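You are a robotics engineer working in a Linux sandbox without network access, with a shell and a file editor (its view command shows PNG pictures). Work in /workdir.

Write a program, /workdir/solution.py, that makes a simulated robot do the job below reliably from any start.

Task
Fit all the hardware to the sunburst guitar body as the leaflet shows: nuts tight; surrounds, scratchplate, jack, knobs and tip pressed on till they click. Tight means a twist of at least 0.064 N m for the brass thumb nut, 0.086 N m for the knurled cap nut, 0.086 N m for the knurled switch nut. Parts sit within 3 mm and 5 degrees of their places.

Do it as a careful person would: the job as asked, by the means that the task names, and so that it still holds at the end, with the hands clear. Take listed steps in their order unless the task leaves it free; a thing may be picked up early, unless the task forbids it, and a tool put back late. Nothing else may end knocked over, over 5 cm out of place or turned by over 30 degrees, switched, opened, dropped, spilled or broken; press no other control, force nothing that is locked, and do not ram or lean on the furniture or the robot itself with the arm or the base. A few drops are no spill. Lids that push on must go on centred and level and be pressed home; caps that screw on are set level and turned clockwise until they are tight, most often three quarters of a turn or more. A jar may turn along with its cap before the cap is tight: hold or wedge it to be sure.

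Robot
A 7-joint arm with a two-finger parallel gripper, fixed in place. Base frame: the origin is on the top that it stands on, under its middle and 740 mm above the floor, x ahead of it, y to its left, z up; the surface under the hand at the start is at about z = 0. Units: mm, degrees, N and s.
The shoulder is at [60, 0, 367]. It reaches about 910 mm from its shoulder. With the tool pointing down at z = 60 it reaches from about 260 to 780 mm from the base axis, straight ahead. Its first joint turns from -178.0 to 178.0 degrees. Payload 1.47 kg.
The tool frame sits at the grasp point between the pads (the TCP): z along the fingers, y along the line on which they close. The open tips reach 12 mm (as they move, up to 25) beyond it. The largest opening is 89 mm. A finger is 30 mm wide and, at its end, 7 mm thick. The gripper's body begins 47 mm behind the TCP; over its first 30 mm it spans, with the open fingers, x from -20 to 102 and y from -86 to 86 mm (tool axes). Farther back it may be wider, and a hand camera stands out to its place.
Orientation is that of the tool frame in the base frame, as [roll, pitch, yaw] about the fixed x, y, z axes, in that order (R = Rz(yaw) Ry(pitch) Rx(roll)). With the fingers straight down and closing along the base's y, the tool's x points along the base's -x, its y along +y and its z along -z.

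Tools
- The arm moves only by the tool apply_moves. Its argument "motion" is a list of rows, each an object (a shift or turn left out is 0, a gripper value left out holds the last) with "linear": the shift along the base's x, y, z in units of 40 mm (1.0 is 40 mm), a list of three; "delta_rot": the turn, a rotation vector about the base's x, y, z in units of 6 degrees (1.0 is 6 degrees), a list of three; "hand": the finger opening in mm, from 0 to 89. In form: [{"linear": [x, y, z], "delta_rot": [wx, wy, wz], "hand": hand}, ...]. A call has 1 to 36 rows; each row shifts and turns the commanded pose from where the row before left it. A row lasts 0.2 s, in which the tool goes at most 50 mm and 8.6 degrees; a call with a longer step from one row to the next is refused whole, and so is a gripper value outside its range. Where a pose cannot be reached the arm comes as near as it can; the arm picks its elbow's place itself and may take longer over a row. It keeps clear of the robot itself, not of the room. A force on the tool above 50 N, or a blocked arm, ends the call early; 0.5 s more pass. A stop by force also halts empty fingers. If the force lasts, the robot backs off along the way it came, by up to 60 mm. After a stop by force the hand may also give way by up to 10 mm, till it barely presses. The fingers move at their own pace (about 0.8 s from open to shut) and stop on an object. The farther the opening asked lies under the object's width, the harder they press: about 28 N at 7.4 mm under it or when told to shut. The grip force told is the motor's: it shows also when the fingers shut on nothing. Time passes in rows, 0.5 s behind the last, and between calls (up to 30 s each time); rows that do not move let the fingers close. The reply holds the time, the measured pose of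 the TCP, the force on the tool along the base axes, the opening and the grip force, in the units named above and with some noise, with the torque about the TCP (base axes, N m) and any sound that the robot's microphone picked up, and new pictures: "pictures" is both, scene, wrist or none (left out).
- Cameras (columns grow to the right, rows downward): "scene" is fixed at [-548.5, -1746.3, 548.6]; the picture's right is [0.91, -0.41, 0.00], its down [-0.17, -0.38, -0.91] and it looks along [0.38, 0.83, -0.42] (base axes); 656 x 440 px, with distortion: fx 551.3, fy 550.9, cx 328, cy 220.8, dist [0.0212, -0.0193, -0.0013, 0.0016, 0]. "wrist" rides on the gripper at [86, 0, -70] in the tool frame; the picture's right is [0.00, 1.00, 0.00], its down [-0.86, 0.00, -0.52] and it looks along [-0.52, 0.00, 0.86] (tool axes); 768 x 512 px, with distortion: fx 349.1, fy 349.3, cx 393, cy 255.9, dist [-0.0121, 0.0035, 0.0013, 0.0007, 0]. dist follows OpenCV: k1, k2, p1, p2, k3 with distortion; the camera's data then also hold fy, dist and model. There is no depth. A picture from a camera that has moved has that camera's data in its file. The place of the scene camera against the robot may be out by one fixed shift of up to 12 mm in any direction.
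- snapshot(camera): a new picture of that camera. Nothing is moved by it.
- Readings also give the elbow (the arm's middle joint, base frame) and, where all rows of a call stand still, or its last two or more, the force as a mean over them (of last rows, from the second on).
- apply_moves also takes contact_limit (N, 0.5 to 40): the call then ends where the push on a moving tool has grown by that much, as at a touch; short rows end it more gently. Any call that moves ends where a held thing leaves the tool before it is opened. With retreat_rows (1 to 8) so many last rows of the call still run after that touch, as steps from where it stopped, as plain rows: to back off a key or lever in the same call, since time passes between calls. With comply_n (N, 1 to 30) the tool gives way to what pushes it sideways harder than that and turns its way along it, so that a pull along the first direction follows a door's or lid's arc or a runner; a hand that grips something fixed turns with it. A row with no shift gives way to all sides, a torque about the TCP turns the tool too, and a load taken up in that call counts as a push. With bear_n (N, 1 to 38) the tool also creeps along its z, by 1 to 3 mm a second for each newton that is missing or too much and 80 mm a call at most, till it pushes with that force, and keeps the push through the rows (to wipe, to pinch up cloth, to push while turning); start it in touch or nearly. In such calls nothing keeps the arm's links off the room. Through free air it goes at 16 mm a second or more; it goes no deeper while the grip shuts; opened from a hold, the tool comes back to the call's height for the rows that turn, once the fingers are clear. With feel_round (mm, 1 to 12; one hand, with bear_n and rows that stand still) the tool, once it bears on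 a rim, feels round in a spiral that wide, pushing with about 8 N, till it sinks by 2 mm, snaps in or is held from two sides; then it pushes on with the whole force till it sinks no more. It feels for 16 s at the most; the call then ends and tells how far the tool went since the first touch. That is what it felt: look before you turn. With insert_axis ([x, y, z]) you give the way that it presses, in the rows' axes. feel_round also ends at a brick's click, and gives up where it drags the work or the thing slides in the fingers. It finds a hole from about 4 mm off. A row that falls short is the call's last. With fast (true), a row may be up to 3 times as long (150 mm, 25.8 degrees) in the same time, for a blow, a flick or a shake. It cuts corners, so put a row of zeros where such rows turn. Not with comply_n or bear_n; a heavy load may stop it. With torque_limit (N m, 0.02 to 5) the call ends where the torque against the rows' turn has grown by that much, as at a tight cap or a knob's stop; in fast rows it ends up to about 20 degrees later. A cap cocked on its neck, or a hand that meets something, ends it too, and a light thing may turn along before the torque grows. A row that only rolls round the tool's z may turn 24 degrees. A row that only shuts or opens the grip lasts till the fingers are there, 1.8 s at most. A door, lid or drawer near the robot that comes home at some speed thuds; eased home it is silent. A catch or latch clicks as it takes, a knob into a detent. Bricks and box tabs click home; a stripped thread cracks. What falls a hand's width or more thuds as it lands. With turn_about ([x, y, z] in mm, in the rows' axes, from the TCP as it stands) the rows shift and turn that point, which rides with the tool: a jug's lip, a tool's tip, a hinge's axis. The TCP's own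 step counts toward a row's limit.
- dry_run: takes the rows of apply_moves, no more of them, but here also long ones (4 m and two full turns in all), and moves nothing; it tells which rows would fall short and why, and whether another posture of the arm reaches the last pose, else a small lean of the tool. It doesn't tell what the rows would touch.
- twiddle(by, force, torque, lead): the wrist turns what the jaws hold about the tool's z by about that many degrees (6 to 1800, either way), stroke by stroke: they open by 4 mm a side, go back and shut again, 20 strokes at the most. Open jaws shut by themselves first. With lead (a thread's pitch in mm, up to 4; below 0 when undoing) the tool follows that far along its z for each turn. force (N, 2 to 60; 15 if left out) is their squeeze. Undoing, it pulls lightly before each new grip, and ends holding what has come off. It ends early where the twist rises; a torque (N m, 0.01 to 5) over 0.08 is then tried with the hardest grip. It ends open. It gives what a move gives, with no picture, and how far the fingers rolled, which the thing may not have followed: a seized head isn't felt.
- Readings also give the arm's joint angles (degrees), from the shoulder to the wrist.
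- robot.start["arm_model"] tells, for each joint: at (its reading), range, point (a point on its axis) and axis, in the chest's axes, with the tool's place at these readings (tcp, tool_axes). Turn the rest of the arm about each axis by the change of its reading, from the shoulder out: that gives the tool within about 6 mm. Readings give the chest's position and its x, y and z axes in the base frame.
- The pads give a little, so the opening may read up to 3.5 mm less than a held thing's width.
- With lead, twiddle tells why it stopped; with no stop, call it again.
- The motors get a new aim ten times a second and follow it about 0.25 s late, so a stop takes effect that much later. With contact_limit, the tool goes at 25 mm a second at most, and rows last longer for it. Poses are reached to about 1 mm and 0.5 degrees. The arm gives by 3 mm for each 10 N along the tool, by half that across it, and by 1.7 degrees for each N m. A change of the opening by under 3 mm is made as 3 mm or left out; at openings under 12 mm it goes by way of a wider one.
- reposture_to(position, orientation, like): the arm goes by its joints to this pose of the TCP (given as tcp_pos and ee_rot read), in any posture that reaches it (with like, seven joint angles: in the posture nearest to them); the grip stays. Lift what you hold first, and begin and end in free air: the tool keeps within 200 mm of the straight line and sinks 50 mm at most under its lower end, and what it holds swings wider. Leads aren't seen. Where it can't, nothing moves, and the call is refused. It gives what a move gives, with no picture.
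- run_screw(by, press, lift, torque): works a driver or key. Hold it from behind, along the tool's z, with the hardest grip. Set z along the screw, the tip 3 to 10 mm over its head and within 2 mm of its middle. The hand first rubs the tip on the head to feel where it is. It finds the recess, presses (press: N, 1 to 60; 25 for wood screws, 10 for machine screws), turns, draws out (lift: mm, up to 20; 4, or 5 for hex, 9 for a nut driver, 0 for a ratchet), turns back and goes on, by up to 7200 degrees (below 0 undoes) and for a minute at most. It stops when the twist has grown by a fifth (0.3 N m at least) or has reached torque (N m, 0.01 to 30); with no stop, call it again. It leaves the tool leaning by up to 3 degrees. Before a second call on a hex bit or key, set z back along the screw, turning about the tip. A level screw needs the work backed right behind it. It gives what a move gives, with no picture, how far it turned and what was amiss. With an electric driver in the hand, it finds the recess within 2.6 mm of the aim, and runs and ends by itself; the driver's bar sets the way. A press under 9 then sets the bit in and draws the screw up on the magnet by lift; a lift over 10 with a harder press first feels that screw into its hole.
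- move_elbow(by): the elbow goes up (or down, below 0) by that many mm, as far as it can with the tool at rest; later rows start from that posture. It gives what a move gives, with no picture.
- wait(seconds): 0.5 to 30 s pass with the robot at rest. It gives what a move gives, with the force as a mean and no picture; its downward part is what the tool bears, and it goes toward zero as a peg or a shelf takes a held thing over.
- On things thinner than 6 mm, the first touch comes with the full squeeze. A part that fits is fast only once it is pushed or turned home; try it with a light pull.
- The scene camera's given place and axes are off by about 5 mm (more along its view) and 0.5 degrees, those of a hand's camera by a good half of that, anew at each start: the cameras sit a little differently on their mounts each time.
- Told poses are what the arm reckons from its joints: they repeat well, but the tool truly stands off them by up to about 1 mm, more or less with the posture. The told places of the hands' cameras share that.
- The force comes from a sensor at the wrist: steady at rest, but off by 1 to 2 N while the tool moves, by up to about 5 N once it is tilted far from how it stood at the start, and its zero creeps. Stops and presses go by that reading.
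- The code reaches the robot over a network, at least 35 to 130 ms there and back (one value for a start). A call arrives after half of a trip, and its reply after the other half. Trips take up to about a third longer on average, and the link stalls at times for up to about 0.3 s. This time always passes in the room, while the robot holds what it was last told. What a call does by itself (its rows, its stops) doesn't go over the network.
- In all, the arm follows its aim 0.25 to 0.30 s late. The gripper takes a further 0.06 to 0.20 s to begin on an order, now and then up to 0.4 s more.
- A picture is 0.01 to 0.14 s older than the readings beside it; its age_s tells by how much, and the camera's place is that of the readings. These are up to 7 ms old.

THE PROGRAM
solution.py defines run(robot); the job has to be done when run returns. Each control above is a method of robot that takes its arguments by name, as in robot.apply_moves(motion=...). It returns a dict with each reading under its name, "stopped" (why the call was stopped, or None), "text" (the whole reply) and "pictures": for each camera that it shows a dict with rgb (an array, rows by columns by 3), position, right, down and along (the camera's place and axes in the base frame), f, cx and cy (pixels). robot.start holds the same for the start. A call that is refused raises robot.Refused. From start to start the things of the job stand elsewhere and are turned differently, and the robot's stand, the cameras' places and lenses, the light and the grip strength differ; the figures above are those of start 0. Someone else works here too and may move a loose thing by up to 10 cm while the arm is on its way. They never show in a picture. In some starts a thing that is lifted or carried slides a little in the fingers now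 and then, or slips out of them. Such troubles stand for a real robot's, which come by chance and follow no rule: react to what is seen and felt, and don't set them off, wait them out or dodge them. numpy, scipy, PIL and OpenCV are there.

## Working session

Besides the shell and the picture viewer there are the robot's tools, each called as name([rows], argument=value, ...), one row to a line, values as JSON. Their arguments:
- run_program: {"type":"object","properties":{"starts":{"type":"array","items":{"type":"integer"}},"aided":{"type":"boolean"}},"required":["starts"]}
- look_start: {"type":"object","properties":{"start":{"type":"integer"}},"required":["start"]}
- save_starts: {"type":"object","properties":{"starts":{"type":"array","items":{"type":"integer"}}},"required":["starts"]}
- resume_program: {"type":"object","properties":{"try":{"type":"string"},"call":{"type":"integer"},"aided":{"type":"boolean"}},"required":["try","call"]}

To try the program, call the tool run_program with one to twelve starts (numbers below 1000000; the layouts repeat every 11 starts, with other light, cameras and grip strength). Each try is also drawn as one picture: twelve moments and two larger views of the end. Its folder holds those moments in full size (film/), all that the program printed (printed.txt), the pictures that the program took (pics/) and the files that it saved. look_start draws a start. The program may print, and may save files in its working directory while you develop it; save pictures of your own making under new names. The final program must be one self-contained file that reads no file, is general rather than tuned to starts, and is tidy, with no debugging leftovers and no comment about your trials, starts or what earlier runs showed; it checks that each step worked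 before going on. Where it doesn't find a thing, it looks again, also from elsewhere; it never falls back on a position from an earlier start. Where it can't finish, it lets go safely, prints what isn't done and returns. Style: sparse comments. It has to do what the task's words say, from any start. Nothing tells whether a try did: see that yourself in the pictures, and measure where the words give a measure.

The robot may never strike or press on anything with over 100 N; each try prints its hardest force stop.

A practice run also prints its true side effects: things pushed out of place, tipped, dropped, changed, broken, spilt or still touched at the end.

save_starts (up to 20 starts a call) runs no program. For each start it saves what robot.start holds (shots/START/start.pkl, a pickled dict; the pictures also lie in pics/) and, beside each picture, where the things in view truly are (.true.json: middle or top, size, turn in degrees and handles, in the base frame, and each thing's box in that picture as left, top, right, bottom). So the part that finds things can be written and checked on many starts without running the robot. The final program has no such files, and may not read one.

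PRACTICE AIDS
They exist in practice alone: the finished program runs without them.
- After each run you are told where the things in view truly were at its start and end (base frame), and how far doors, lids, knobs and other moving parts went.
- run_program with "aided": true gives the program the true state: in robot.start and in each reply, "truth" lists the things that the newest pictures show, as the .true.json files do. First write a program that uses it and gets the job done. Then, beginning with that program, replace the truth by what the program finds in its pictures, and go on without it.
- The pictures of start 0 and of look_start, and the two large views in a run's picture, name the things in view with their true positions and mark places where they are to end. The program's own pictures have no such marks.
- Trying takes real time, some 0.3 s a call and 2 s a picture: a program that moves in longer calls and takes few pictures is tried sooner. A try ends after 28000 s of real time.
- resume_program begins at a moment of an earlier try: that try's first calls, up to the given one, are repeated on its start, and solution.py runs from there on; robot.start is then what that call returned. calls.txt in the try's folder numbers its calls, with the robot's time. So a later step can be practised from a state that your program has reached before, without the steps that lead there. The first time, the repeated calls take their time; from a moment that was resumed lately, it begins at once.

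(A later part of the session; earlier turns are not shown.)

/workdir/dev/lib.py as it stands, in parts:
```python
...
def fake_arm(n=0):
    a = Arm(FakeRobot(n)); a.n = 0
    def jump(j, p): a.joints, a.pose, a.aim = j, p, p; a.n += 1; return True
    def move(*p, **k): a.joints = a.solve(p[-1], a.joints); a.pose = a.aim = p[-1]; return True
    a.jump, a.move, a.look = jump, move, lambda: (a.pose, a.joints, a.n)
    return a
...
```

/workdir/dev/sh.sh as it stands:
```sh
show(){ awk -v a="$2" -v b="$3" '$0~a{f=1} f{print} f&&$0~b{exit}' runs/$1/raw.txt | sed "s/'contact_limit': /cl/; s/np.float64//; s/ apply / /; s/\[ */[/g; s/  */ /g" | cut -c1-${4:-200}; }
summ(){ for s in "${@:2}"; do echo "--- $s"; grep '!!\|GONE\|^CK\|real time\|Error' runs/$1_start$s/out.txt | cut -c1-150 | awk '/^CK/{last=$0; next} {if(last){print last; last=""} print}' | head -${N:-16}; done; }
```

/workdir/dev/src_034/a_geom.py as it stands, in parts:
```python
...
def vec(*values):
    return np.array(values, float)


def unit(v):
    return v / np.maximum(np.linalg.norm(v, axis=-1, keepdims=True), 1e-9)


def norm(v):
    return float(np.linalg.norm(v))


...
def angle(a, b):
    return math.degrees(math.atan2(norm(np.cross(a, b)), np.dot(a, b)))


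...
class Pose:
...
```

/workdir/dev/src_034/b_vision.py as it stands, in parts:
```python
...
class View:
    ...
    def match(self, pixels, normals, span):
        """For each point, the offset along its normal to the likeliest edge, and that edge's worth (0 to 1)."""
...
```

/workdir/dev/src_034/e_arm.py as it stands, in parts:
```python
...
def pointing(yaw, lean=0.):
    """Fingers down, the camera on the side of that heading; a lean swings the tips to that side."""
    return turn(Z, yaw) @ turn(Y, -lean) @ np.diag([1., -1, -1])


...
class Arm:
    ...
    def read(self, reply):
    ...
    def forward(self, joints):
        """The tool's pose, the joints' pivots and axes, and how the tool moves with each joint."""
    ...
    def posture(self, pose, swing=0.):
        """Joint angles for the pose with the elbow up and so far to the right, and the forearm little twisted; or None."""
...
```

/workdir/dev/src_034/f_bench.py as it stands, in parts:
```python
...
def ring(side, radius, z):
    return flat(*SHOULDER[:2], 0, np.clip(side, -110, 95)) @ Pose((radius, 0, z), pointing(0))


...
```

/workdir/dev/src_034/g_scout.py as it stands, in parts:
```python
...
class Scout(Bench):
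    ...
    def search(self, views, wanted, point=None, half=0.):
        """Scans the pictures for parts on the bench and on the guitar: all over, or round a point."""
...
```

```bash
cd /workdir; cat > /tmp/r1.py <<'E'
exec(open('/workdir/dev/lib.py').read())
import glob
a=fake_arm()
acc=[];ref=[]
for f in sorted(glob.glob('/workdir/runs/03[234]_*/raw.txt')):
    q=None; held=False; nref=0
    for l in open(f):
        if l.startswith('##   take ') and 'lean' in l: held=True
        if re.match(r'##   (lay|insert|spot_guitar)|## ==',l) or 'left the fingers' in l or 'INJECTED' in l: held=False
        if l.startswith('##'): continue
        if 'REFUSED' in l:
            if nref==0: ref.append((f[14:25],l.split()[0],held,q))
            nref+=1; continue
        m=re.search(r'\[([-\d\s]+)\]\s*$',l)
        if not m: continue
        q2=np.array(m.group(1).split(),float)
        if len(q2)!=7: continue
        if ' repos ' in l and q is not None:
            P=[a.forward(q+(q2-q)*t)[0] for t in np.linspace(0,1,13)]
            tl=[angle(p.axis,-Z) for p in P]
            dev=max(min(angle(p.axis,unit(P[0].axis*(1-t)+P[-1].axis*t)) for t in np.linspace(0,1,8)) for p in P)
            acc.append((held,max(tl)-max(tl[0],tl[-1]),dev,q[5]*q2[5]<0,np.abs(q2-q).max(),f[14:25],l.split()[0],q,q2,nref))
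        q=q2; nref=0
for h in (False,True):
    A=[x for x in acc if x[0]==h]
    print('held',h,len(A),'tilt excess',np.percentile([x[1] for x in A],[50,90,99,100]),'dev',np.percentile([x[2] for x in A],[50,90,99,100]),'cross',sum(x[3] for x in A))
    for x in sorted(A,key=lambda x:-x[2])[:6]: print('   ',f'{x[1]:.0f} {x[2]:.0f}',x[5],x[6],x[7],x[8],x[9])
print('held crossing'); 
for x in [x for x in acc if x[0] and x[3]][:14]: print('   ',f'{x[1]:.0f} {x[2]:.0f}',x[5],x[6],x[7],x[8],x[9])
print(len(ref), sum(r[2] for r in ref))
for r in [r for r in ref if '034' in r[0] and '39' not in r[0][-2:]][:60]: print(r)
E
OMP_NUM_THREADS=1 python3 /tmp/r1.py | cut -c1-190
```

```text
held False 3593 tilt excess [ 0.    0.11 11.93 48.81] dev [ 0.8   4.95 22.07 50.84] cross 88
    49 51 032_start23 15 [ 22. -50.  -1. 170.   0.  47.   0.] [ 109.  -45.  -72.  156.  124.  -45. -170.] 0
    49 51 033_start1/ 14 [ 21. -48.   0. 169.   0.  46.   0.] [ 109.  -45.  -74.  155.  123.  -46. -170.] 0
    48 49 033_start1/ 16 [ 109.  -45.  -73.  155.  123.  -46. -169.] [ 36. -18.   0. 143.   0.  55. -86.] 0
    47 48 032_start23 17 [ 109.  -45.  -72.  156.  124.  -45. -170.] [ 37. -19.   0. 144.   0.  55. -85.] 0
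    0 43 033_start11 96 [-93.  51.   0.  96.   0. 107. -90.] [ 28. -22.  -1. 163. -16.  31.  59.] 0
    0 37 033_start8/ 121 [-44.  40.   0. 109.   0.  94. -90.] [ 75. -14.   2. 157. -15.  30.  58.] 0
held True 695 tilt excess [ 0.    0.52  6.22 15.42] dev [ 0.23  2.23 15.89 28.38] cross 9
    0 28 034_start36 495 [ 28. -17.   0. 125.   0.  72.   0.] [ -71.   50.    0.  105.   23.   93. -170.] 0
    0 27 034_start37 794 [ 31.  40.  10. 138.  72. -59.  -5.] [ -2. -17.  -1. 125.   0.  72.   0.] 4
    0 26 034_start43 968 [ -14.   54.   -2.   96.   60.   83. -153.] [ 20.  13.  -1. 116. -24.  57. -67.] 0
    0 25 032_start23 1129 [-17.  -7.  -1. 146. -11.  39. -99.] [ -60.   58.   -6.   90.   62.   89. -154.] 0
    9 21 034_start43 424 [ 76.  46.  62. 107. -56.  76. -20.] [ 32. -17.   0. 126.   0.  71.   0.] 0
    0 21 032_start29 833 [ -1.  40.  35. 148. 107. -68.  11.] [ 42. -18.  -1. 166. -24.  13.  37.] 0
held crossing
    0 21 032_start29 833 [ -1.  40.  35. 148. 107. -68.  11.] [ 42. -18.  -1. 166. -24.  13.  37.] 0
    0 5 033_start0/ 151 [ 83.  19.   3. 138.  -3.  23. -88.] [ 89.   0.  -2. 172.   0. -54. -90.] 0
    0 1 034_start35 811 [-43.   3.  15. 171.  12.  -6. -10.] [ 12.   1.   6. 157.  -4.  10.   7.] 0
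    0 27 034_start37 794 [ 31.  40.  10. 138.  72. -59.  -5.] [ -2. -17.  -1. 125.   0.  72.   0.] 4
    0 6 034_start37 874 [-44.   8.   5. 172.  12. -11.  -5.] [ 46.   0.  30. 158.   0.  10.   0.] 0
    0 14 034_start38 345 [  9.  10. -34. 172. -60. -22.   9.] [-83.  14.  35. 143.   4.  28.  75.] 24
    0 5 034_start41 722 [-31.  66.  53. 128. -22. -26. -51.] [-70.  21.  63. 128. -27.  45.  20.] 0
    0 10 034_start43 163 [ 55.  20.  -5. 154. 116. -24. -15.] [-47.   6.  -4. 152.   1.  23. -94.] 1
    0 3 034_start43 745 [  7.   4.  -1. 169.  14.  -5.  -8.] [ 69.  -2.   6. 160.  -1.   9.   2.] 0
160 112
('034_start35', '663', False, array([ 31.,  -6.,   3., 142.,   0.,  43.,   0.]))
('034_start35', '665', False, array([  1., -22.,   5., 167., -16.,  31.,  82.]))
('034_start35', '667', False, array([ -3., -38.,  -4., 170., -17.,  43.,  68.]))
('034_start35', '669', False, array([ -1., -46.,  -4., 162., -14.,  59.,  65.]))
('034_start35', '671', False, array([ -1., -49.,  -2., 152., -12.,  71.,  62.]))
('034_start35', '673', False, array([ -1., -48.,  -2., 140., -10.,  82.,  61.]))
('034_start36', '282', False, array([-30.,   0.,  26., 167.,  -1.,  21.,   1.]))
('034_start36', '284', False, array([-34.,  -6.,  20., 161.,   0.,  32., -12.]))
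('034_start36', '286', False, array([-45., -29.,  10., 166.,   0.,  50., -34.]))
('034_start36', '288', False, array([-49., -21.,   6., 152.,  -4.,  55., -38.]))
('034_start36', '290', False, array([ -5., -20.,  -7., 164.,  15.,  33., -80.]))
('034_start36', '292', False, array([-10., -19., -13., 154.,  10.,  42., -86.]))
('034_start36', '532', True, array([-61.,  16.,  -1., 142.,  21.,  50.,  15.]))
('034_start37', '641', True, array([ 25.,  25., -16., 146., -58., -39.,  18.]))
('034_start37', '761', True, array([ 37.,  50.,  14., 128.,  79., -63.,  -6.]))
('034_start37', '763', True, array([ 31.,  40.,  10., 138.,  72., -59.,  -5.]))
('034_start37', '765', True, array([ 32.,  13.,  15., 147.,  92., -55., -26.]))
('034_start37', '767', True, array([ 25.,   2.,  10., 149.,  89., -47., -37.]))
('034_start37', '773', True, array([ 32.,  13.,  15., 147.,  92., -54., -26.]))
('034_start37', '775', True, array([ 26.,   2.,  10., 149.,  90., -47., -37.]))
('034_start37', '780', True, array([ 19.,  -6.,   4., 146.,  90., -39., -52.]))
('034_start37', '790', True, array([ 31.,  40.,  10., 138.,  72., -59.,  -5.]))
('034_start38', '321', True, array([  9.,  10., -34., 172., -60., -22.,   9.]))
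('034_start38', '1014', True, array([ 20.,  23.,   1., 116., -10.,  64., -17.]))
('034_start41', '361', True, array([ 19.,   8., -27., 157., -88.,   6., 121.]))
('034_start42', '571', True, array([-56.,  -6.,  -1., 142.,   0.,  43.,   0.]))
('034_start42', '1061', False, array([ 94.,  40.,  16.,  93., -15.,  49.,  69.]))
('034_start42', '1063', False, array([ 93.,  34.,  18.,  90., -13.,  57.,  68.]))
('034_start43', '162', True, array([ 55.,  20.,  -5., 154., 116., -24., -15.]))
('034_start43', '341', False, array([ -8.,   0.,  18., 168.,   0.,  21.,   0.]))
('034_start43', '343', False, array([-14.,  -8.,  10., 165.,  -1.,  32., -13.]))
('034_start43', '345', False, array([-20., -11.,   4., 158.,  -4.,  41., -22.]))
('034_start43', '347', False, array([-23.,  -9.,  -1., 148.,  -7.,  49., -29.]))
('034_start43', '349', False, array([-31., -22., -10., 146., -12.,  62., -43.]))
('034_start43', '351', False, array([  6., -21.,  -5., 164.,  16.,  33., -81.]))
('034_start43', '865', False, array([ 58.,  21., -63., 128.,  28.,  45., -20.]))
('034_start43', '867', False, array([ 47.,  21., -62., 120.,  24.,  52., -25.]))
('034_start43', '869', False, array([ 37.,  26., -62., 108.,  26.,  62., -32.]))
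('034_start43', '871', False, array([ 40.,  21., -67., 102.,  21.,  71., -29.]))
('034_start43', '873', False, array([ 45.,  22., -64., 128.,  28.,  45., -21.]))
('034_start43', '875', False, array([ 35.,  26., -64., 117.,  30.,  55., -27.]))
('034_start43', '883', False, array([ 58.,  22., -62., 128.,  28.,  45., -20.]))
('034_start43', '885', False, array([ 47.,  21., -62., 120.,  24.,  52., -24.]))
('034_start43', '887', False, array([ 37.,  26., -61., 108.,  26.,  62., -32.]))
('034_start43', '889', False, array([ 40.,  22., -67., 101.,  21.,  71., -29.]))
('034_start43', '891', False, array([ 45.,  22., -64., 128.,  29.,  45., -21.]))
('034_start43', '893', False, array([ 35.,  26., -64., 117.,  29.,  55., -27.]))
('034_start43', '896', False, array([ 42., -20., -12., 164.,  12.,  35., -94.]))
('034_start43', '898', False, array([ 39., -31., -10., 158.,   8.,  51., -89.]))
('034_start43', '900', False, array([ 33., -37., -16., 154.,   2.,  62., -96.]))
('034_start43', '902', False, array([  29.,  -38.,  -23.,  146.,   -3.,   72., -103.]))
('034_start43', '904', False, array([  26.,  -35.,  -29.,  136.,   -6.,   80., -111.]))
('034_start43', '908', False, array([ -3.,  10.,  -1., 129.,   0.,  41.,   0.]))
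('034_start43', '910', False, array([ -7.,  10.,  -4., 121.,   1.,  49.,  -8.]))
('034_start43', '912', False, array([-12.,  14.,  -6., 110.,   2.,  57., -15.]))
('034_start43', '914', False, array([-11., -12.,  -6., 134.,  -2.,  57., -13.]))
('034_start43', '916', False, array([-17., -24., -14., 132.,  -6.,  70., -24.]))
('034_start43', '918', False, array([-16.,  -5., -17., 136.,  -2.,  49., -29.]))
('034_start43', '921', False, array([-22., -14., -25., 131.,  -6.,  61., -40.]))
('034_start43', '923', False, array([ 42., -19., -13., 163.,  13.,  35., -95.]))
```

```bash
cd /workdir; cat >> /tmp/r1.py <<'E'
print('-----')
def metrics(q,q2):
    P=[a.forward(q+(q2-q)*t)[0] for t in np.linspace(0,1,17)]
    up=P[0].R.T@Z; t1=[angle(p.R@up,Z) for p in P]; tl=[angle(p.axis,-Z) for p in P]
    d=[norm(np.cross(p.p-P[0].p,unit(P[-1].p-P[0].p+1e-3))) for p in P]
    return max(tl)-max(tl[0],tl[-1]), max(t1)-t1[-1], max(t1), max(d), min(p.p[2] for p in P)-min(P[0].p[2],P[-1].p[2])
M=[(metrics(x[7],x[8]),x) for x in acc if x[0]]
for k in range(5):
    print(k,[round(m[0][k]) for m in sorted(M,key=lambda m:-abs(m[0][k]))[:12]])
# likely refused goals
for q,lean in ((vec(25,25,-16,146,-58,-39,18),40),(vec(9,10,-34,172,-60,-22,9),-10),(vec(3,10,-28,163,-88,-15,39),-10)):
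    print(q)
    for side,r,z in ((0,390,220),(-20,390,380),(-40,500,90),(-70,450,90)):
        for l,roll in ((0,0),(lean,90),(lean,-90),(lean,0)):
            p=ring(side,r,z); p=Pose(p.p,pointing(side+roll,l)); q2=a.posture(p)
            if q2 is not None: print('   ',side,r,z,l,roll,q2.round(),np.round(metrics(q,q2)))
E
OMP_NUM_THREADS=1 python3 /tmp/r1.py | sed -n '/-----/,$p' | cut -c1-150
```

```text
-----
0 [15, 12, 12, 11, 9, 9, 6, 6, 6, 5, 4, 4]
1 [15, 12, 12, 12, 12, 10, 8, 7, 6, 6, 5, 5]
2 [89, 88, 77, 76, 75, 75, 75, 74, 74, 70, 70, 67]
3 [171, 166, 164, 159, 154, 153, 153, 152, 152, 152, 151, 151]
4 [-28, -13, -11, -11, -8, -7, -4, -3, -2, -2, -1, -1]
[ 25.  25. -16. 146. -58. -39.  18.]
    0 390 220 0 0 [ -0.  -6.   0. 143.   0.  43.  -0.] [ 0.  0. 40. 89.  0.]
    0 390 220 40 90 [ -16.    5.   -3.  135.   43.   64. -137.] [  0.  40.  40. 125. -11.]
    0 390 220 40 -90 [ 17.   5.   2. 135. -43.  64. 137.] [  0.  19.  20.  67. -23.]
    0 390 220 40 0 [ -0. -11.   0. 173.  -0. -23.   0.] [ 2.  2.  3. 45.  0.]
    -20 390 380 0 0 [-20. -17.   0. 126.   0.  71.  -0.] [  0.   0.  40. 157.   0.]
    -20 390 380 40 90 [ -42.   -9.    0.  123.   37.   84. -122.] [  0.  39.  40. 188.   0.]
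    -20 390 380 40 -90 [  2.  -9.  -0. 123. -37.  84. 122.] [  0.  14.  14. 132.  -1.]
    -20 390 380 40 0 [-20. -44.   0. 162.   0.  22.  -0.] [  3.   9.   9. 104.   0.]
    -40 500 90 0 0 [-40.  29.  -0. 122.   0.  29.  -0.] [  0.   0.  40. 128.   0.]
    -40 500 90 40 90 [ -55.   38.    1.  111.   49.   55. -141.] [  0.  40.  41. 130. -35.]
    -40 500 90 40 -90 [-25.  37.  -1. 111. -49.  55. 141.] [  0.  21.  21. 118. -27.]
    -40 500 90 40 0 [-40.  36.  -0. 146.  -0. -41.   0.] [  2.   2.   2. 107.   0.]
    -70 450 90 0 0 [-70.  23.  -0. 133.   0.  24.  -0.] [  0.   0.  40. 205.   0.]
    -70 450 90 40 90 [ -86.   31.    1.  122.   51.   52. -146.] [  0.  40.  41. 213. -34.]
    -70 450 90 40 -90 [-54.  31.  -1. 122. -51.  52. 146.] [  0.  22.  23. 184. -28.]
    -70 450 90 40 0 [-70.  34.  -0. 155.  -0. -49.   0.] [  2.   3.   4. 182.   0.]
[  9.  10. -34. 172. -60. -22.   9.]
    0 390 220 0 0 [ -0.  -6.   0. 143.   0.  43.  -0.] [ 0.  0. 17. 79.  0.]
    0 390 220 -10 90 [  3.  -5.   1. 142. -14.  45. -75.] [ 0.  1. 29. 67. -0.]
    0 390 220 -10 -90 [ -4.  -5.  -1. 142.  14.  45.  75.] [ 0.  0. 27. 95.  0.]
    0 390 220 -10 0 [  1.   1.  -1. 133.   0.  56.  -0.] [ 0.  0. 27. 99. -2.]
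    -20 390 380 0 0 [-20. -17.   0. 126.   0.  71.  -0.] [  0.   1.  18. 123.   0.]
    -20 390 380 -10 90 [-15. -16.   0. 125. -10.  72. -81.] [  2.   5.  32. 116.   0.]
    -20 390 380 -10 -90 [-25. -16.  -0. 125.  10.  72.  81.] [  0.   0.  27. 134.   0.]
    -20 390 380 -10 0 [-20.  -9.   0. 116.   0.  83.  -0.] [  0.   0.  27. 140.   0.]
    -40 500 90 0 0 [-40.  29.  -0. 122.   0.  29.  -0.] [ 0.  0. 17. 17. -7.]
    -40 500 90 -10 90 [-35.  30.  -2. 121. -17.  31. -72.] [  0.   2.  30.  20. -10.]
    -40 500 90 -10 -90 [-45.  30.   2. 121.  17.  31.  72.] [ 0.  0. 27. 17. -8.]
    -40 500 90 -10 0 [-40.  34.  -0. 111.   0.  45.  -0.] [  0.   0.  27.  17. -11.]
    -70 450 90 0 0 [-70.  23.  -0. 133.   0.  24.  -0.] [ 0.  0. 17. 77. -7.]
    -70 450 90 -10 90 [-65.  23.  -3. 132. -20.  27. -70.] [  0.   1.  28.  77. -10.]
    -70 450 90 -10 -90 [-75.  23.   3. 132.  20.  27.  70.] [ 0.  0. 27. 76. -7.]
    -70 450 90 -10 0 [-70.  27.  -0. 123.   0.  40.  -0.] [  0.   0.  27.  79. -12.]
[  3.  10. -28. 163. -88. -15.  39.]
    0 390 220 0 0 [ -0.  -6.   0. 143.   0.  43.  -0.] [ 5.  2. 16. 89.  0.]
    0 390 220 -10 90 [  3.  -5.   1. 142. -14.  45. -75.] [ 6.  6. 29. 79.  0.]
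    0 390 220 -10 -90 [ -4.  -5.  -1. 142.  14.  45.  75.] [  4.   0.  23. 105.   0.]
    0 390 220 -10 0 [  1.   1.  -1. 133.   0.  56.  -0.] [  6.   0.  23. 115.   0.]
    -20 390 380 0 0 [-20. -17.   0. 126.   0.  71.  -0.] [ 12.  10.  23. 137.   0.]
    -20 390 380 -10 90 [-15. -16.   0. 125. -10.  72. -81.] [ 14.  13.  36. 130.   0.]
    -20 390 380 -10 -90 [-25. -16.  -0. 125.  10.  72.  81.] [ 10.   0.  23. 147.   0.]
    -20 390 380 -10 0 [-20.  -9.   0. 116.   0.  83.  -0.] [ 14.   3.  27. 157.   0.]
    -40 500 90 0 0 [-40.  29.  -0. 122.   0.  29.  -0.] [ 3.  2. 15. 34.  0.]
    -40 500 90 -10 90 [-35.  30.  -2. 121. -17.  31. -72.] [ 5.  5. 28. 34. -0.]
    -40 500 90 -10 -90 [-45.  30.   2. 121.  17.  31.  72.] [ 3.  0. 23. 31. -1.]
    -40 500 90 -10 0 [-40.  34.  -0. 111.   0.  45.  -0.] [ 6.  0. 23. 31. -1.]
    -70 450 90 0 0 [-70.  23.  -0. 133.   0.  24.  -0.] [ 2.  0. 13. 97.  0.]
    -70 450 90 -10 90 [-65.  23.  -3. 132. -20.  27. -70.] [ 3.  3. 26. 95. -0.]
    -70 450 90 -10 -90 [-75.  23.   3. 132.  20.  27.  70.] [ 1.  0. 23. 99. -1.]
    -70 450 90 -10 0 [-70.  27.  -0. 123.   0.  40.  -0.] [  3.   0.  23. 101.  -1.]
```

```bash
cd /workdir; . dev/sh.sh; sed -n 69,100p runs/034_start36/out.txt | cut -c1-170; show 034_start36 't141[5-9]' 't143' 200 | head -20;  show 034_start36 't156[0-9]' 't1600' 220 | head -30
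```

```text
  gap v93 0.4 [true-est [ 1.1 -0.6  0.1] t0]
CK n=7 t=1384.7 call=440 real=1698 cpu=65
== nickel pickup
  inspect v96 nickel pickup  [-252.2  -23.2   12.7] t0 s0.51 [true-est [ 0.1 -1.4  0.3] t0]
  !! leave t1428 v97: the part has left the fingers
  spot_guitar [ 0.2 -0.7 45. ] 0.2
  look_about v103 [-251.1  -23.3    0. ] missing []
== nickel pickup
  inspect v106 nickel pickup ROLL1 [-270.2  -38.5   12.7] t0 s0.49 [true-est [-0.2 -1.7  0.3] t0]
  take nickel pickup lean -10>70 roll -127 bite 6.3 w70.8 miss [ 0.2  0.  -0.1]
  lay [ 450.  -269.9   21.9] t80
  spot_guitar [-89.6  -3.7  45. ] -0.3
  drag -90 True dragged -89.8
  inspect v113 nickel pickup ROLL0 [ 451.2 -271.3   18.6] t0 s0.47 [true-est [ 0.4 -0.   0.4] t90]
  take nickel pickup lean -30>60 roll -43 bite 10.0 w70.0 miss [-0.5  0.   0.4]
  !! lay t1594 v114: the part has left the fingers
  spot_guitar [-89.7  -3.8  45. ] -0.3
  look_about v120 [ 490.1 -297.2    0. ] missing []
== nickel pickup
  inspect v123 nickel pickup GONE
  look_about v127 [ 360.5 -163.6   17.4] missing ['nickel pickup']
  take_stock 13 missing []
  inspect v152 nickel pickup GONE
  take_stock 13 missing []
  inspect v170 nickel pickup ROLL1 [-386.3  -47.5    6.2] t0 s0.37 
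  !! take t1938 v171: the fingers missed the nickel pickup
  spot_guitar [-89.6  -3.6  45. ] -0.3
== nickel pickup
  inspect v176 nickel pickup ROLL1 [-391.   -51.1   12.7] t0 s0.33 
  !! take t1989 v177: the fingers missed the nickel pickup
  spot_guitar [-89.7  -3.9  45. ] -0.3
== nickel pickup
454 t1416 repos 0 -> [-272.4 76. 80.9] [179.8 -1.3 -12.9] F [-0.2 -0.5 0.1] Mz -0.01 w 46.8 [85 31 15 112 -14 40 122]
455 t1419 repos 0 -> [-251.7 -21.4 49.8] [-180. 0. 108.2] F [-0.2 -0.3 0.2] Mz -0.01 w 46.8 [105 24 2 129 -2 27 0]
456 t1420 1 {'pictures': 'wrist'} -> [-251.8 -21.3 49.9] [-179.9 0. 108.1] F [-0.2 -0.4 0.2] Mz -0.02 w 46.8 [104 24 2 129 -2 27 0]
457 t1422 10 [-0.4 -0.5 -46.1] {cl6.0} -> [-251.3 -21.9 3.4] [-179.9 0.1 108.1] F [-0.5 -0.2 0.1] Mz -0.01 w 46.8 [105 32 2 128 -3 21 1]
458 t1424 5 [-0.4 0.3 -8.6] {cl4.0} -> [-252. -21.3 -4.6] [-179.9 0. 108.1] F [-0.1 -0.3 0.1] Mz -0.01 w 46.8 [105 33 2 127 -3 20 1]
459 t1426 1 30.0 -> [-252.1 -21.6 -4.6] [-180. 0. 108.1] F [0. 0. 0.] Mz -0.03 w 38.0 [105 33 2 127 -3 20 1]
460 t1428 11 [0. 0. 54.4] {cl8} -> [-251.5 -21.8 45.7] [-180. -0.1 108.1] F [-0.2 -0.3 -0.3] Mz -0.02 w 29.5 stopped in row 11: the held thing left the tool [104 25 3 129 -3 26 1]
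## !! leave t1428 v97: the part has left the fingers
461 t1429 1 89.0 -> [-251.6 -22. 45.8] [-180. -0.1 108.1] F [-0.5 -0.3 0.1] Mz -0.02 w 88.5 [104 25 3 129 -3 26 1]
462 t1432 repos 0 -> [-272.6 76.6 81.4] [179.6 -1.2 -12.8] F [-0.5 -0.4 0. ] Mz -0.02 w 88.5 [85 31 15 111 -14 40 121]
517 t1562 1 89.0 -> [-37.3 1.9 158.8] [179.9 -11.1 138.1] F [-0.2 -0.6 0. ] Mz -0.03 w 88.8 [94 -10 -1 153 15 30 -58]
518 t1565 repos 0 -> [399.4 123.5 174.7] [179.8 -0.1 22.5] F [-0.1 -0.4 0. ] Mz -0.02 w 88.8 [26 -6 -3 143 -1 43 0]
519 t1568 repos 0 -> [540.2 -261.6 48.1] [-179.9 -1.2 -110.5] F [-0.2 -0.4 0.1] Mz -0.02 w 88.8 [-42 2 -8 166 -4 11 64]
520 t1568 1 {'pictures': 'wrist'} -> [540.3 -261.5 48.1] [-179.9 -1.2 -110.5] F [-0.2 -0.5 0. ] Mz -0.03 w 88.8 [-42 2 -8 166 -4 11 64]
521 t1570 repos 0 -> [539.6 -263.1 48. ] [-179.8 -1.2 -50.4] F [-0.3 -0.6 0.1] Mz -0.03 w 88.8 [-46 2 -4 166 2 10 -1]
522 t1571 1 {'pictures': 'wrist'} -> [539.6 -263.1 48. ] [-179.8 -1.2 -50.5] F [-0.1 -0.5 0.1] Mz -0.03 w 88.8 [-46 2 -4 166 2 10 -1]
523 t1573 repos 0 -> [539.9 -265.3 48.5] [180. -1.1 9.6] F [-0.2 -0.5 0.2] Mz -0.02 w 88.8 [-49 2 -1 166 5 12 -65]
524 t1574 1 {'pictures': 'wrist'} -> [540.1 -265.3 48.5] [180. -1.1 9.5] F [-0.5 -0.5 0.2] Mz -0.02 w 88.8 [-49 2 -1 166 5 12 -65]
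## inspect v113 nickel pickup ROLL0 [451.2 -271.3 18.6] t0 s0.47 [true-est [0.4 -0. 0.4] t90]
525 t1577 1 78.2 -> [540. -265.2 48.4] [180. -1.1 9.5] F [-0.3 -0.6 0.1] Mz -0.02 w 77.5 [-49 2 -1 166 5 12 -65]
526 t1579 repos 0 -> [550. -274. 49.7] [-180. 29.8 -95.8] F [-0.3 -0.6 -0.1] Mz -0.02 w 77.5 [-60 16 -2 142 22 50 15]
527 t1580 1 {'pictures': 'wrist'} -> [549.9 -274. 49.7] [-180. 29.8 -95.7] F [-0.3 -0.6 -0.1] Mz -0.02 w 77.5 [-60 16 -2 142 22 50 15]
528 t1583 10 [-0.6 -0.4 -46.4] {cl6.0} -> [549.3 -274.7 3.5] [179.8 30.3 -95.3] F [-0.5 -0.8 0.1] Mz -0.03 w 77.5 [-60 25 -1 139 24 44 12]
529 t1584 5 [0.3 -0.3 -9.2] {cl4.0} -> [550.3 -275.2 -5.6] [-180. 29.8 -95.1] F [-0.2 -0.7 0.1] Mz -0.01 w 77.5 [-62 27 1 139 24 42 12]
530 t1586 1 61.2 -> [550.3 -275.4 -5.5] [-180. 29.8 -95.2] F [-0.3 -0.8 0.6] Mz -0.02 w 70.0 [-62 27 1 139 24 42 12]
531 t1588 11 [0. 0. 54.8] {cl8} -> [549.8 -274.3 49.7] [-180. 29.8 -95.2] F [-0.2 -0.6 -1.5] Mz -0.02 w 70.0 [-61 16 -1 142 21 50 15]
## take nickel pickup lean -30>60 roll -43 bite 10.0 w70.0 miss [-0.5 0. 0.4]
532 reposture_to REFUSED it found no way there; nothing moved
533 reposture_to REFUSED it found no way there; nothing moved
534 reposture_to REFUSED it found no way there; nothing moved
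535 t1590 repos 0 -> [639.2 -285.3 335.6] [179.9 0.2 -52.2] F [-0.3 -0.6 -1.2] Mz -0.03 w 70.0 [-52 -17 -1 125 0 72 0]
536 t1594 repos 0 -> [576. -305.1 105.9] [-179.5 -40.1 24.1] F [0.3 -1. 0.2] Mz 0.08 w 60.8 heard: thud ; stopped: the held thing left the tool [-90 4 12 150 53 50 -146]
## !! lay t1594 v114: the part has left the fingers
537 t1595 1 89.0 -> [576.3 -305.3 106.2] [-179.6 -40. 24.1] F [-0.5 -0.6 0.2] Mz 0.01 w 88.8 heard: thud, thud [-90 4 12 150 53 50 -146]
538 t1599 repos 0 -> [432. 108.4 334.8] [179.9 -0.1 17. ] F [-0.3 -0.8 -0.2] Mz -0.03 w 88.8 [16 -17 0 126 0 71 0]
539 t1601 repos 0 -> [-21.5 17.8 159.5] [179.8 -11.1 48.5] F [-0.4 -0.6 0.1] Mz -0.02 w 88.8 [90 -10 4 153 -14 30 58]
540 t1602 1 {'pictures': 'wrist'} -> [-20.9 18.3 159.5] [179.9 -11. 48.4] F [-0.1 -0.7 0. ] Mz -0.01 w 88.8 [90 -10 4 153 -14 30 58]
541 t1605 repos 0 -> [-37.7 -0.7 159.2] [-179.9 -11.1 138.6] F [-0.3 -0.6 0.1] Mz -0.03 w 88.8 [94 -10 -1 153 16 30 -59]
542 t1606 1 {'pictures': 'wrist'} -> [-37.7 -0.7 159.2] [-179.9 -11.1 138.5] F [-0.4 -0.7 0.1] Mz -0.04 w 88.8 [94 -10 -1 153 16 30 -59]
## spot_guitar [-89.7 -3.8 45. ] -0.3
```

View /workdir/runs/034_start36/film.png

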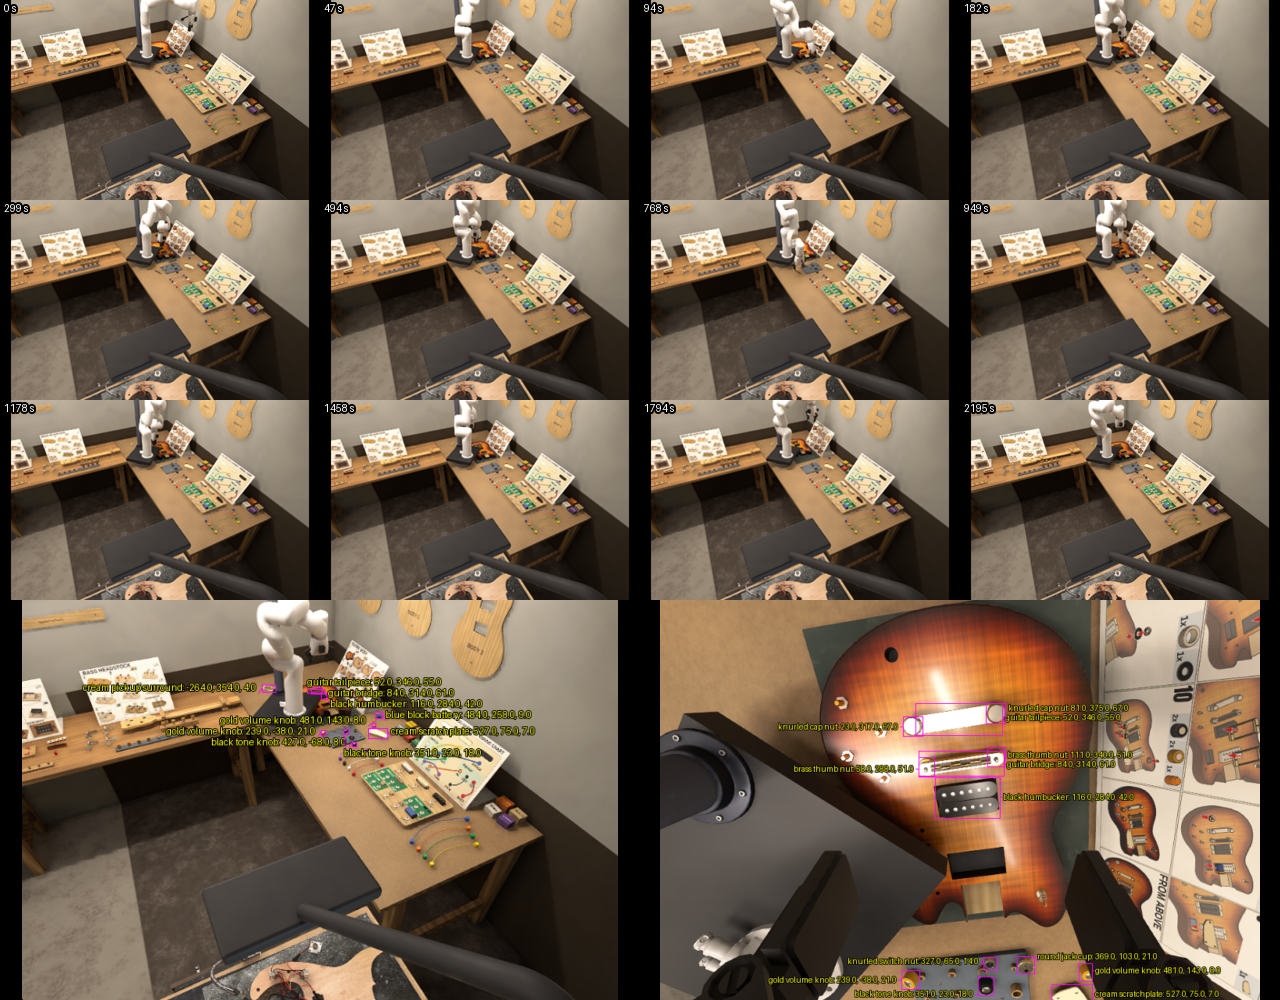

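```bash
cd /workdir; . dev/sh.sh; grep -H 'held thing left' runs/03[124]_*/raw.txt | sed "s/runs.//; s/.raw.txt//; s/'contact_limit': /cl/; s/ apply / /; s/\[ */[/g; s/  */ /g; s/the held thing left the tool.*//" | cut -c1-190; sed -n '14,100p' runs/034_start42/out.txt | grep -v 'spot_guitar\|^CK' | cut -c1-140
```

```text
031_start7:117 t229 11 [0. 0. 55.] {cl8} -> [-151.7 -278.3 42.1] [179.8 -0.1 27.9] F [0. -0.3 0.6] Mz -0.01 w 0.0 stopped in row 10: 
032_start23:815 t2293 repos 0 -> [601.7 -113.8 64.6] [180. -0.3 -74.1] F [-3.8 -1.9 -1.1] Mz -0.01 w 0.0 stops so far: 5, the hardest at 78 N ; stopped: 
032_start23:1088 t3014 11 [0. 0. 51.5] {cl8} -> [282.3 119.4 -4.3] [180. -48.5 -66.1] F [0.1 -2. -2. ] Mz 0.07 w 0.0 stops so far: 5, the hardest at 78 N ; stopped in row 2: 
032_start29:417 t1424 repos 0 -> [-219.4 -219.2 115.4] [179.8 0.4 121.3] F [8.7 -1.4 -1.6] Mz -0.05 w 0.0 heard: thud ; stopped: 
032_start29:773 t2335 repos 0 -> [283.1 119.7 100.4] [179.3 0.2 -19.1] F [-1.3 3.6 0.8] Mz -0.01 w 0.0 heard: thud ; stopped: 
034_start35:585 t1731 repos 0 -> [-131.7 -256.2 173.9] [180. -0.4 90.7] F [0.3 0. 0.3] Mz -0.01 w 37.7 heard: thud ; stopped: 
034_start36:460 t1428 11 [0. 0. 54.4] {cl8} -> [-251.5 -21.8 45.7] [-180. -0.1 108.1] F [-0.2 -0.3 -0.3] Mz -0.02 w 29.5 stopped in row 11: 
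034_start36:536 t1594 repos 0 -> [576. -305.1 105.9] [-179.5 -40.1 24.1] F [0.3 -1. 0.2] Mz 0.08 w 60.8 heard: thud ; stopped: 
034_start42:165 t476 repos 0 -> [425.1 0.3 110.1] [179.7 -0.3 -3.7] F [-0.6 -2.5 -1. ] Mz 0.0 w 11.5 heard: thud ; stopped: 
034_start42:283 t832 repos 0 -> [327.4 211. 229.7] [-178.7 0.3 -43.4] F [0.7 2. 3.7] Mz -0.02 w 4.9 heard: thud ; stopped: 
034_start42:342 t948 11 [0. 0. 54.6] {cl8} -> [467.7 -266.6 9.4] [179.7 0. -3.1] F [-0.2 -0.4 -0.7] Mz -0.01 w 1.6 stopped in row 5: 
034_start42:395 t1051 12 [0. 0. 55.2] {cl8} -> [461.6 -267.7 41.2] [179.9 -0.2 38.6] F [0. -0.4 -0.5] Mz -0.02 w 2.9 stopped in row 12: 
034_start42:1215 t3036 14 [0. 0. 66.2] {cl8} -> [89.8 -1.5 88.2] [-179.9 -0.1 45.3] F [-0.2 -0.4 -1.5] Mz -0.03 w 35.3 stopped in row 10: 
  take thumb nut lean -23>0 roll -47 bite 4.9 w20.0 miss [0.4 0.  0.6]
  lay [ 449.5 -229.7    3.2] t0
  inspect v45 thumb nut  [ 449.4 -229.3    2.9] t0 s0.62 [true-est [-0.1 -0.8  0.1] t0]
  take thumb nut lean 0>0 roll -3 bite 4.8 w19.3 miss [0.1 0.  0.3]
  !! insert t476 v46: the part has left the fingers
  look_about v52 [425.9  -0.2   0. ] missing []
== thumb nut
  inspect v55 thumb nut  [537.2 -43.1   2.9] t0 s0.63 [true-est [ 0.3 -0.5  0.1] t0]
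  take thumb nut lean 0>0 roll 32 bite 4.8 w20.0 miss [-0.9  0.   1.6]
  aim v57 held [-0.6 -0.3 27.2] t0.1 s0.75 [true-est [0.6 0.6 0.4] t0] body [-0.2  0.2] 0.00 s0.62
  aim v58 held [-0.7 -0.3 27. ] t0.1 s0.77 [true-est [ 0.1  0.2 -0.5] t0] body [-0.1  0.2] -0.01 s0.58
  insert off [ 0.4 -0.4  4.7] F[-0.2 -0.2 -0.9] clicks 0
  screw True off [ 0.4 -0.8 -2.2]
  gap v59 0.1 [true-est [-0.1  0.5  0.1] t0]
== tailpiece
  inspect v62 tailpiece  [244.9  -2.2   6.5] t0 s0.68 [true-est [ 0.6 -0.3  0.5] t0]
  take tailpiece lean 0>0 roll 19 bite 10.0 w18.0 miss [0.5 0.  0.5]
  aim v64 held [ 0.  -0.4 27.2] t0.4 s0.68 [true-est [-0.2  0.  -0.3] t0] body [0.2 0.2] 0.09 s0.64
  aim v65 held [ 0.1 -0.2 27.1] t0.3 s0.70 [true-est [-0.1 -0.1 -0.7] t0] body [0.4 0.4] 0.13 s0.63
  insert off [-0.6  0.1  0.6] F[ 0.1 -1.1  1.3] clicks 0
  gap v66 0.5 [true-est [-0.6  0.4  0.5] t0]
== bridge
  inspect v69 bridge  [315.1 286.1   5.2] t0 s0.56 [true-est [ 0.5 -0.4  1.8] t0]
  take bridge lean 0>0 roll -147 bite 8.5 w12.8 miss [-0.2  0.   0.6]
  !! insert t832 v70: the part has left the fingers
  look_about v76 [315.1 211.7   0. ] missing []
== bridge
  inspect v79 bridge ROLL0 [325.3 281.9   6.3] t0 s0.56 [true-est [-0.5  1.7  0.7] t90]
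  take bridge lean 0>0 roll -78 bite 6.0 w13.1 miss [-0.5  0.  -0.2]
  lay [ 470.6 -269.9   12. ] t53
  inspect v83 bridge ROLL0 [ 467.6 -266.9    6.3] t0 s0.49 [true-est [-0.9  0.7  0.7] t90]
  !! leave t948 v84: the part has left the fingers
  look_about v90 [ 467.9 -266.8    0. ] missing []
== bridge
  inspect v93 bridge ROLL0 [ 468.9 -268.     7.3] t8 s0.52 [true-est [-1.4  1.1 -0.3] t90]
  take bridge lean 0>0 roll 45 bite 6.0 w13.7 miss [-0.4  0.  -0.7]
  lay [ 470.8 -269.5   12. ] t53
  inspect v97 bridge ROLL0 [ 463.  -268.2    6.3] t0 s0.51 [true-est [ 2.4 -0.8  0.7] t90]
  !! leave t1051 v98: the part has left the fingers
  look_about v104 [ 462. -267.    0.] missing []
== bridge
  inspect v107 bridge ROLL0 [ 409.6 -260.4    6.3] t0 s0.45 [true-est [2.  0.  0.7] t90]
  take bridge lean 0>0 roll -87 bite 6.0 w12.8 miss [-0.2  0.   0.2]
  lay [ 450.7 -290.3   11.5] t53
  inspect v111 bridge ROLL0 [ 447.1 -290.2    6.3] t0 s0.43 [true-est [-0.9 -0.7  0.7] t90]
  take bridge lean 0>0 roll -90 bite 6.0 w12.8 miss [0.7 0.  0.4]
  lay [ 450.4 -290.2   11.4] t53
  inspect v115 bridge ROLL0 [ 436.8 -288.2    5.1] t21 s0.52 [true-est [ 4.5 -0.6  1.9] t90]
  !! mount t1194 v115: the fingers have no room at the bridge
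== bridge
  inspect v120 bridge ROLL0 [ 435.9 -292.2    2.8] t15 s0.52 [true-est [5.4 3.5 4.2] t90]
  take bridge lean 2>0 roll 87 bite 3.5 w13.7 miss [-0.1  0.   0.5]
  lay [ 450.4 -289.8   10.2] t53
  inspect v124 bridge ROLL0 [ 446.  -295.8    7.8] t15 s0.59 [true-est [ 0.2  0.7 -0.8] t90]
  take bridge lean -1>0 roll -90 bite 6.0 w11.2 miss [ 0.3  0.  -0.1]
  lay [ 450.3 -289.5   10.8] t53
  inspect v128 bridge ROLL0 [ 436.6 -288.3    6.3] t0 s0.44 [true-est [ 1.8 -0.5  0.7] t90]
  take bridge lean 0>0 roll 90 bite 6.0 w12.8 miss [-0.2  0.  -0.6]
  lay [ 510.2 -309.5   12. ] t53
  inspect v132 bridge ROLL1 [ 504.1 -306.3    7. ] t15 s0.54 [true-est [-2.1 -1.   0. ] t139]
  !! mount t1363 v132: the fingers have no room at the bridge
== bridge
  inspect v137 bridge ROLL1 [ 504.1 -306.5    7.1] t14 s0.56 [true-est [-2.1 -0.8 -0.1] t139]
  take bridge lean -29>75 roll -89 bite 4.7 w13.1 miss [-0.   0.   0.1]
  lay [ 510.  -309.6   45.6] t105
  inspect v141 bridge  [ 505.6 -339.1    5.2] t0 s0.55 [true-est [-1.6 -8.6  1.8] t0]
  take bridge lean 0>0 roll -83 bite 8.5 w12.8 miss [0.3 0.  0.3]
  aim v143 held [ 0.1 -0.6 26.7] t0.2 s0.48 [true-est [-0.8 -7.6  0.1] t2] body [0.7 0.4] -0.01 s0.58
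  aim v144 held [-0.  -0.6 26.6] t0.2 s0.49 [true-est [-0.3 -7.7  0.3] t2] body [0.5 0.5] 0.05 s0.53
  aim v145 held [ 0.  -0.2 26.7] t0.2 s0.50 [true-est [-0.6 -7.9 -0.1] t2] body [0.5 0.4] 0.04 s0.55
  aim v146 held [ 0.2 -0.3 26.7] t0.1 s0.48 [true-est [-0.5 -7.6  0. ] t2] body [0.5 0.5] 0.03 s0.53
  aim v147 held [ 0.6  0.1 26.8] t3.3 s0.34 [true-est [ 0.7 -6.1  6.8] t17] body [0.3 0.7] 0.10 s0.54
  aim v148 held [ 1.  -0.3 26.9] t0.3 s0.33 [true-est [-0.1 -6.6  5.7] t13] body [0.4 0.4] 0.05 s0.51
  !! insert t1504 v148: the bridge does not go onto its seat
  lay [ 449.9 -290.    10.7] t0
== bridge
  inspect v153 bridge  [ 451.3 -282.7    5.2] t0 s0.76 [true-est [-0.1 -0.4  1.8] t0]
  take bridge lean 0>0 roll 89 bite 8.5 w12.8 miss [-0.5  0.  -0.1]
```

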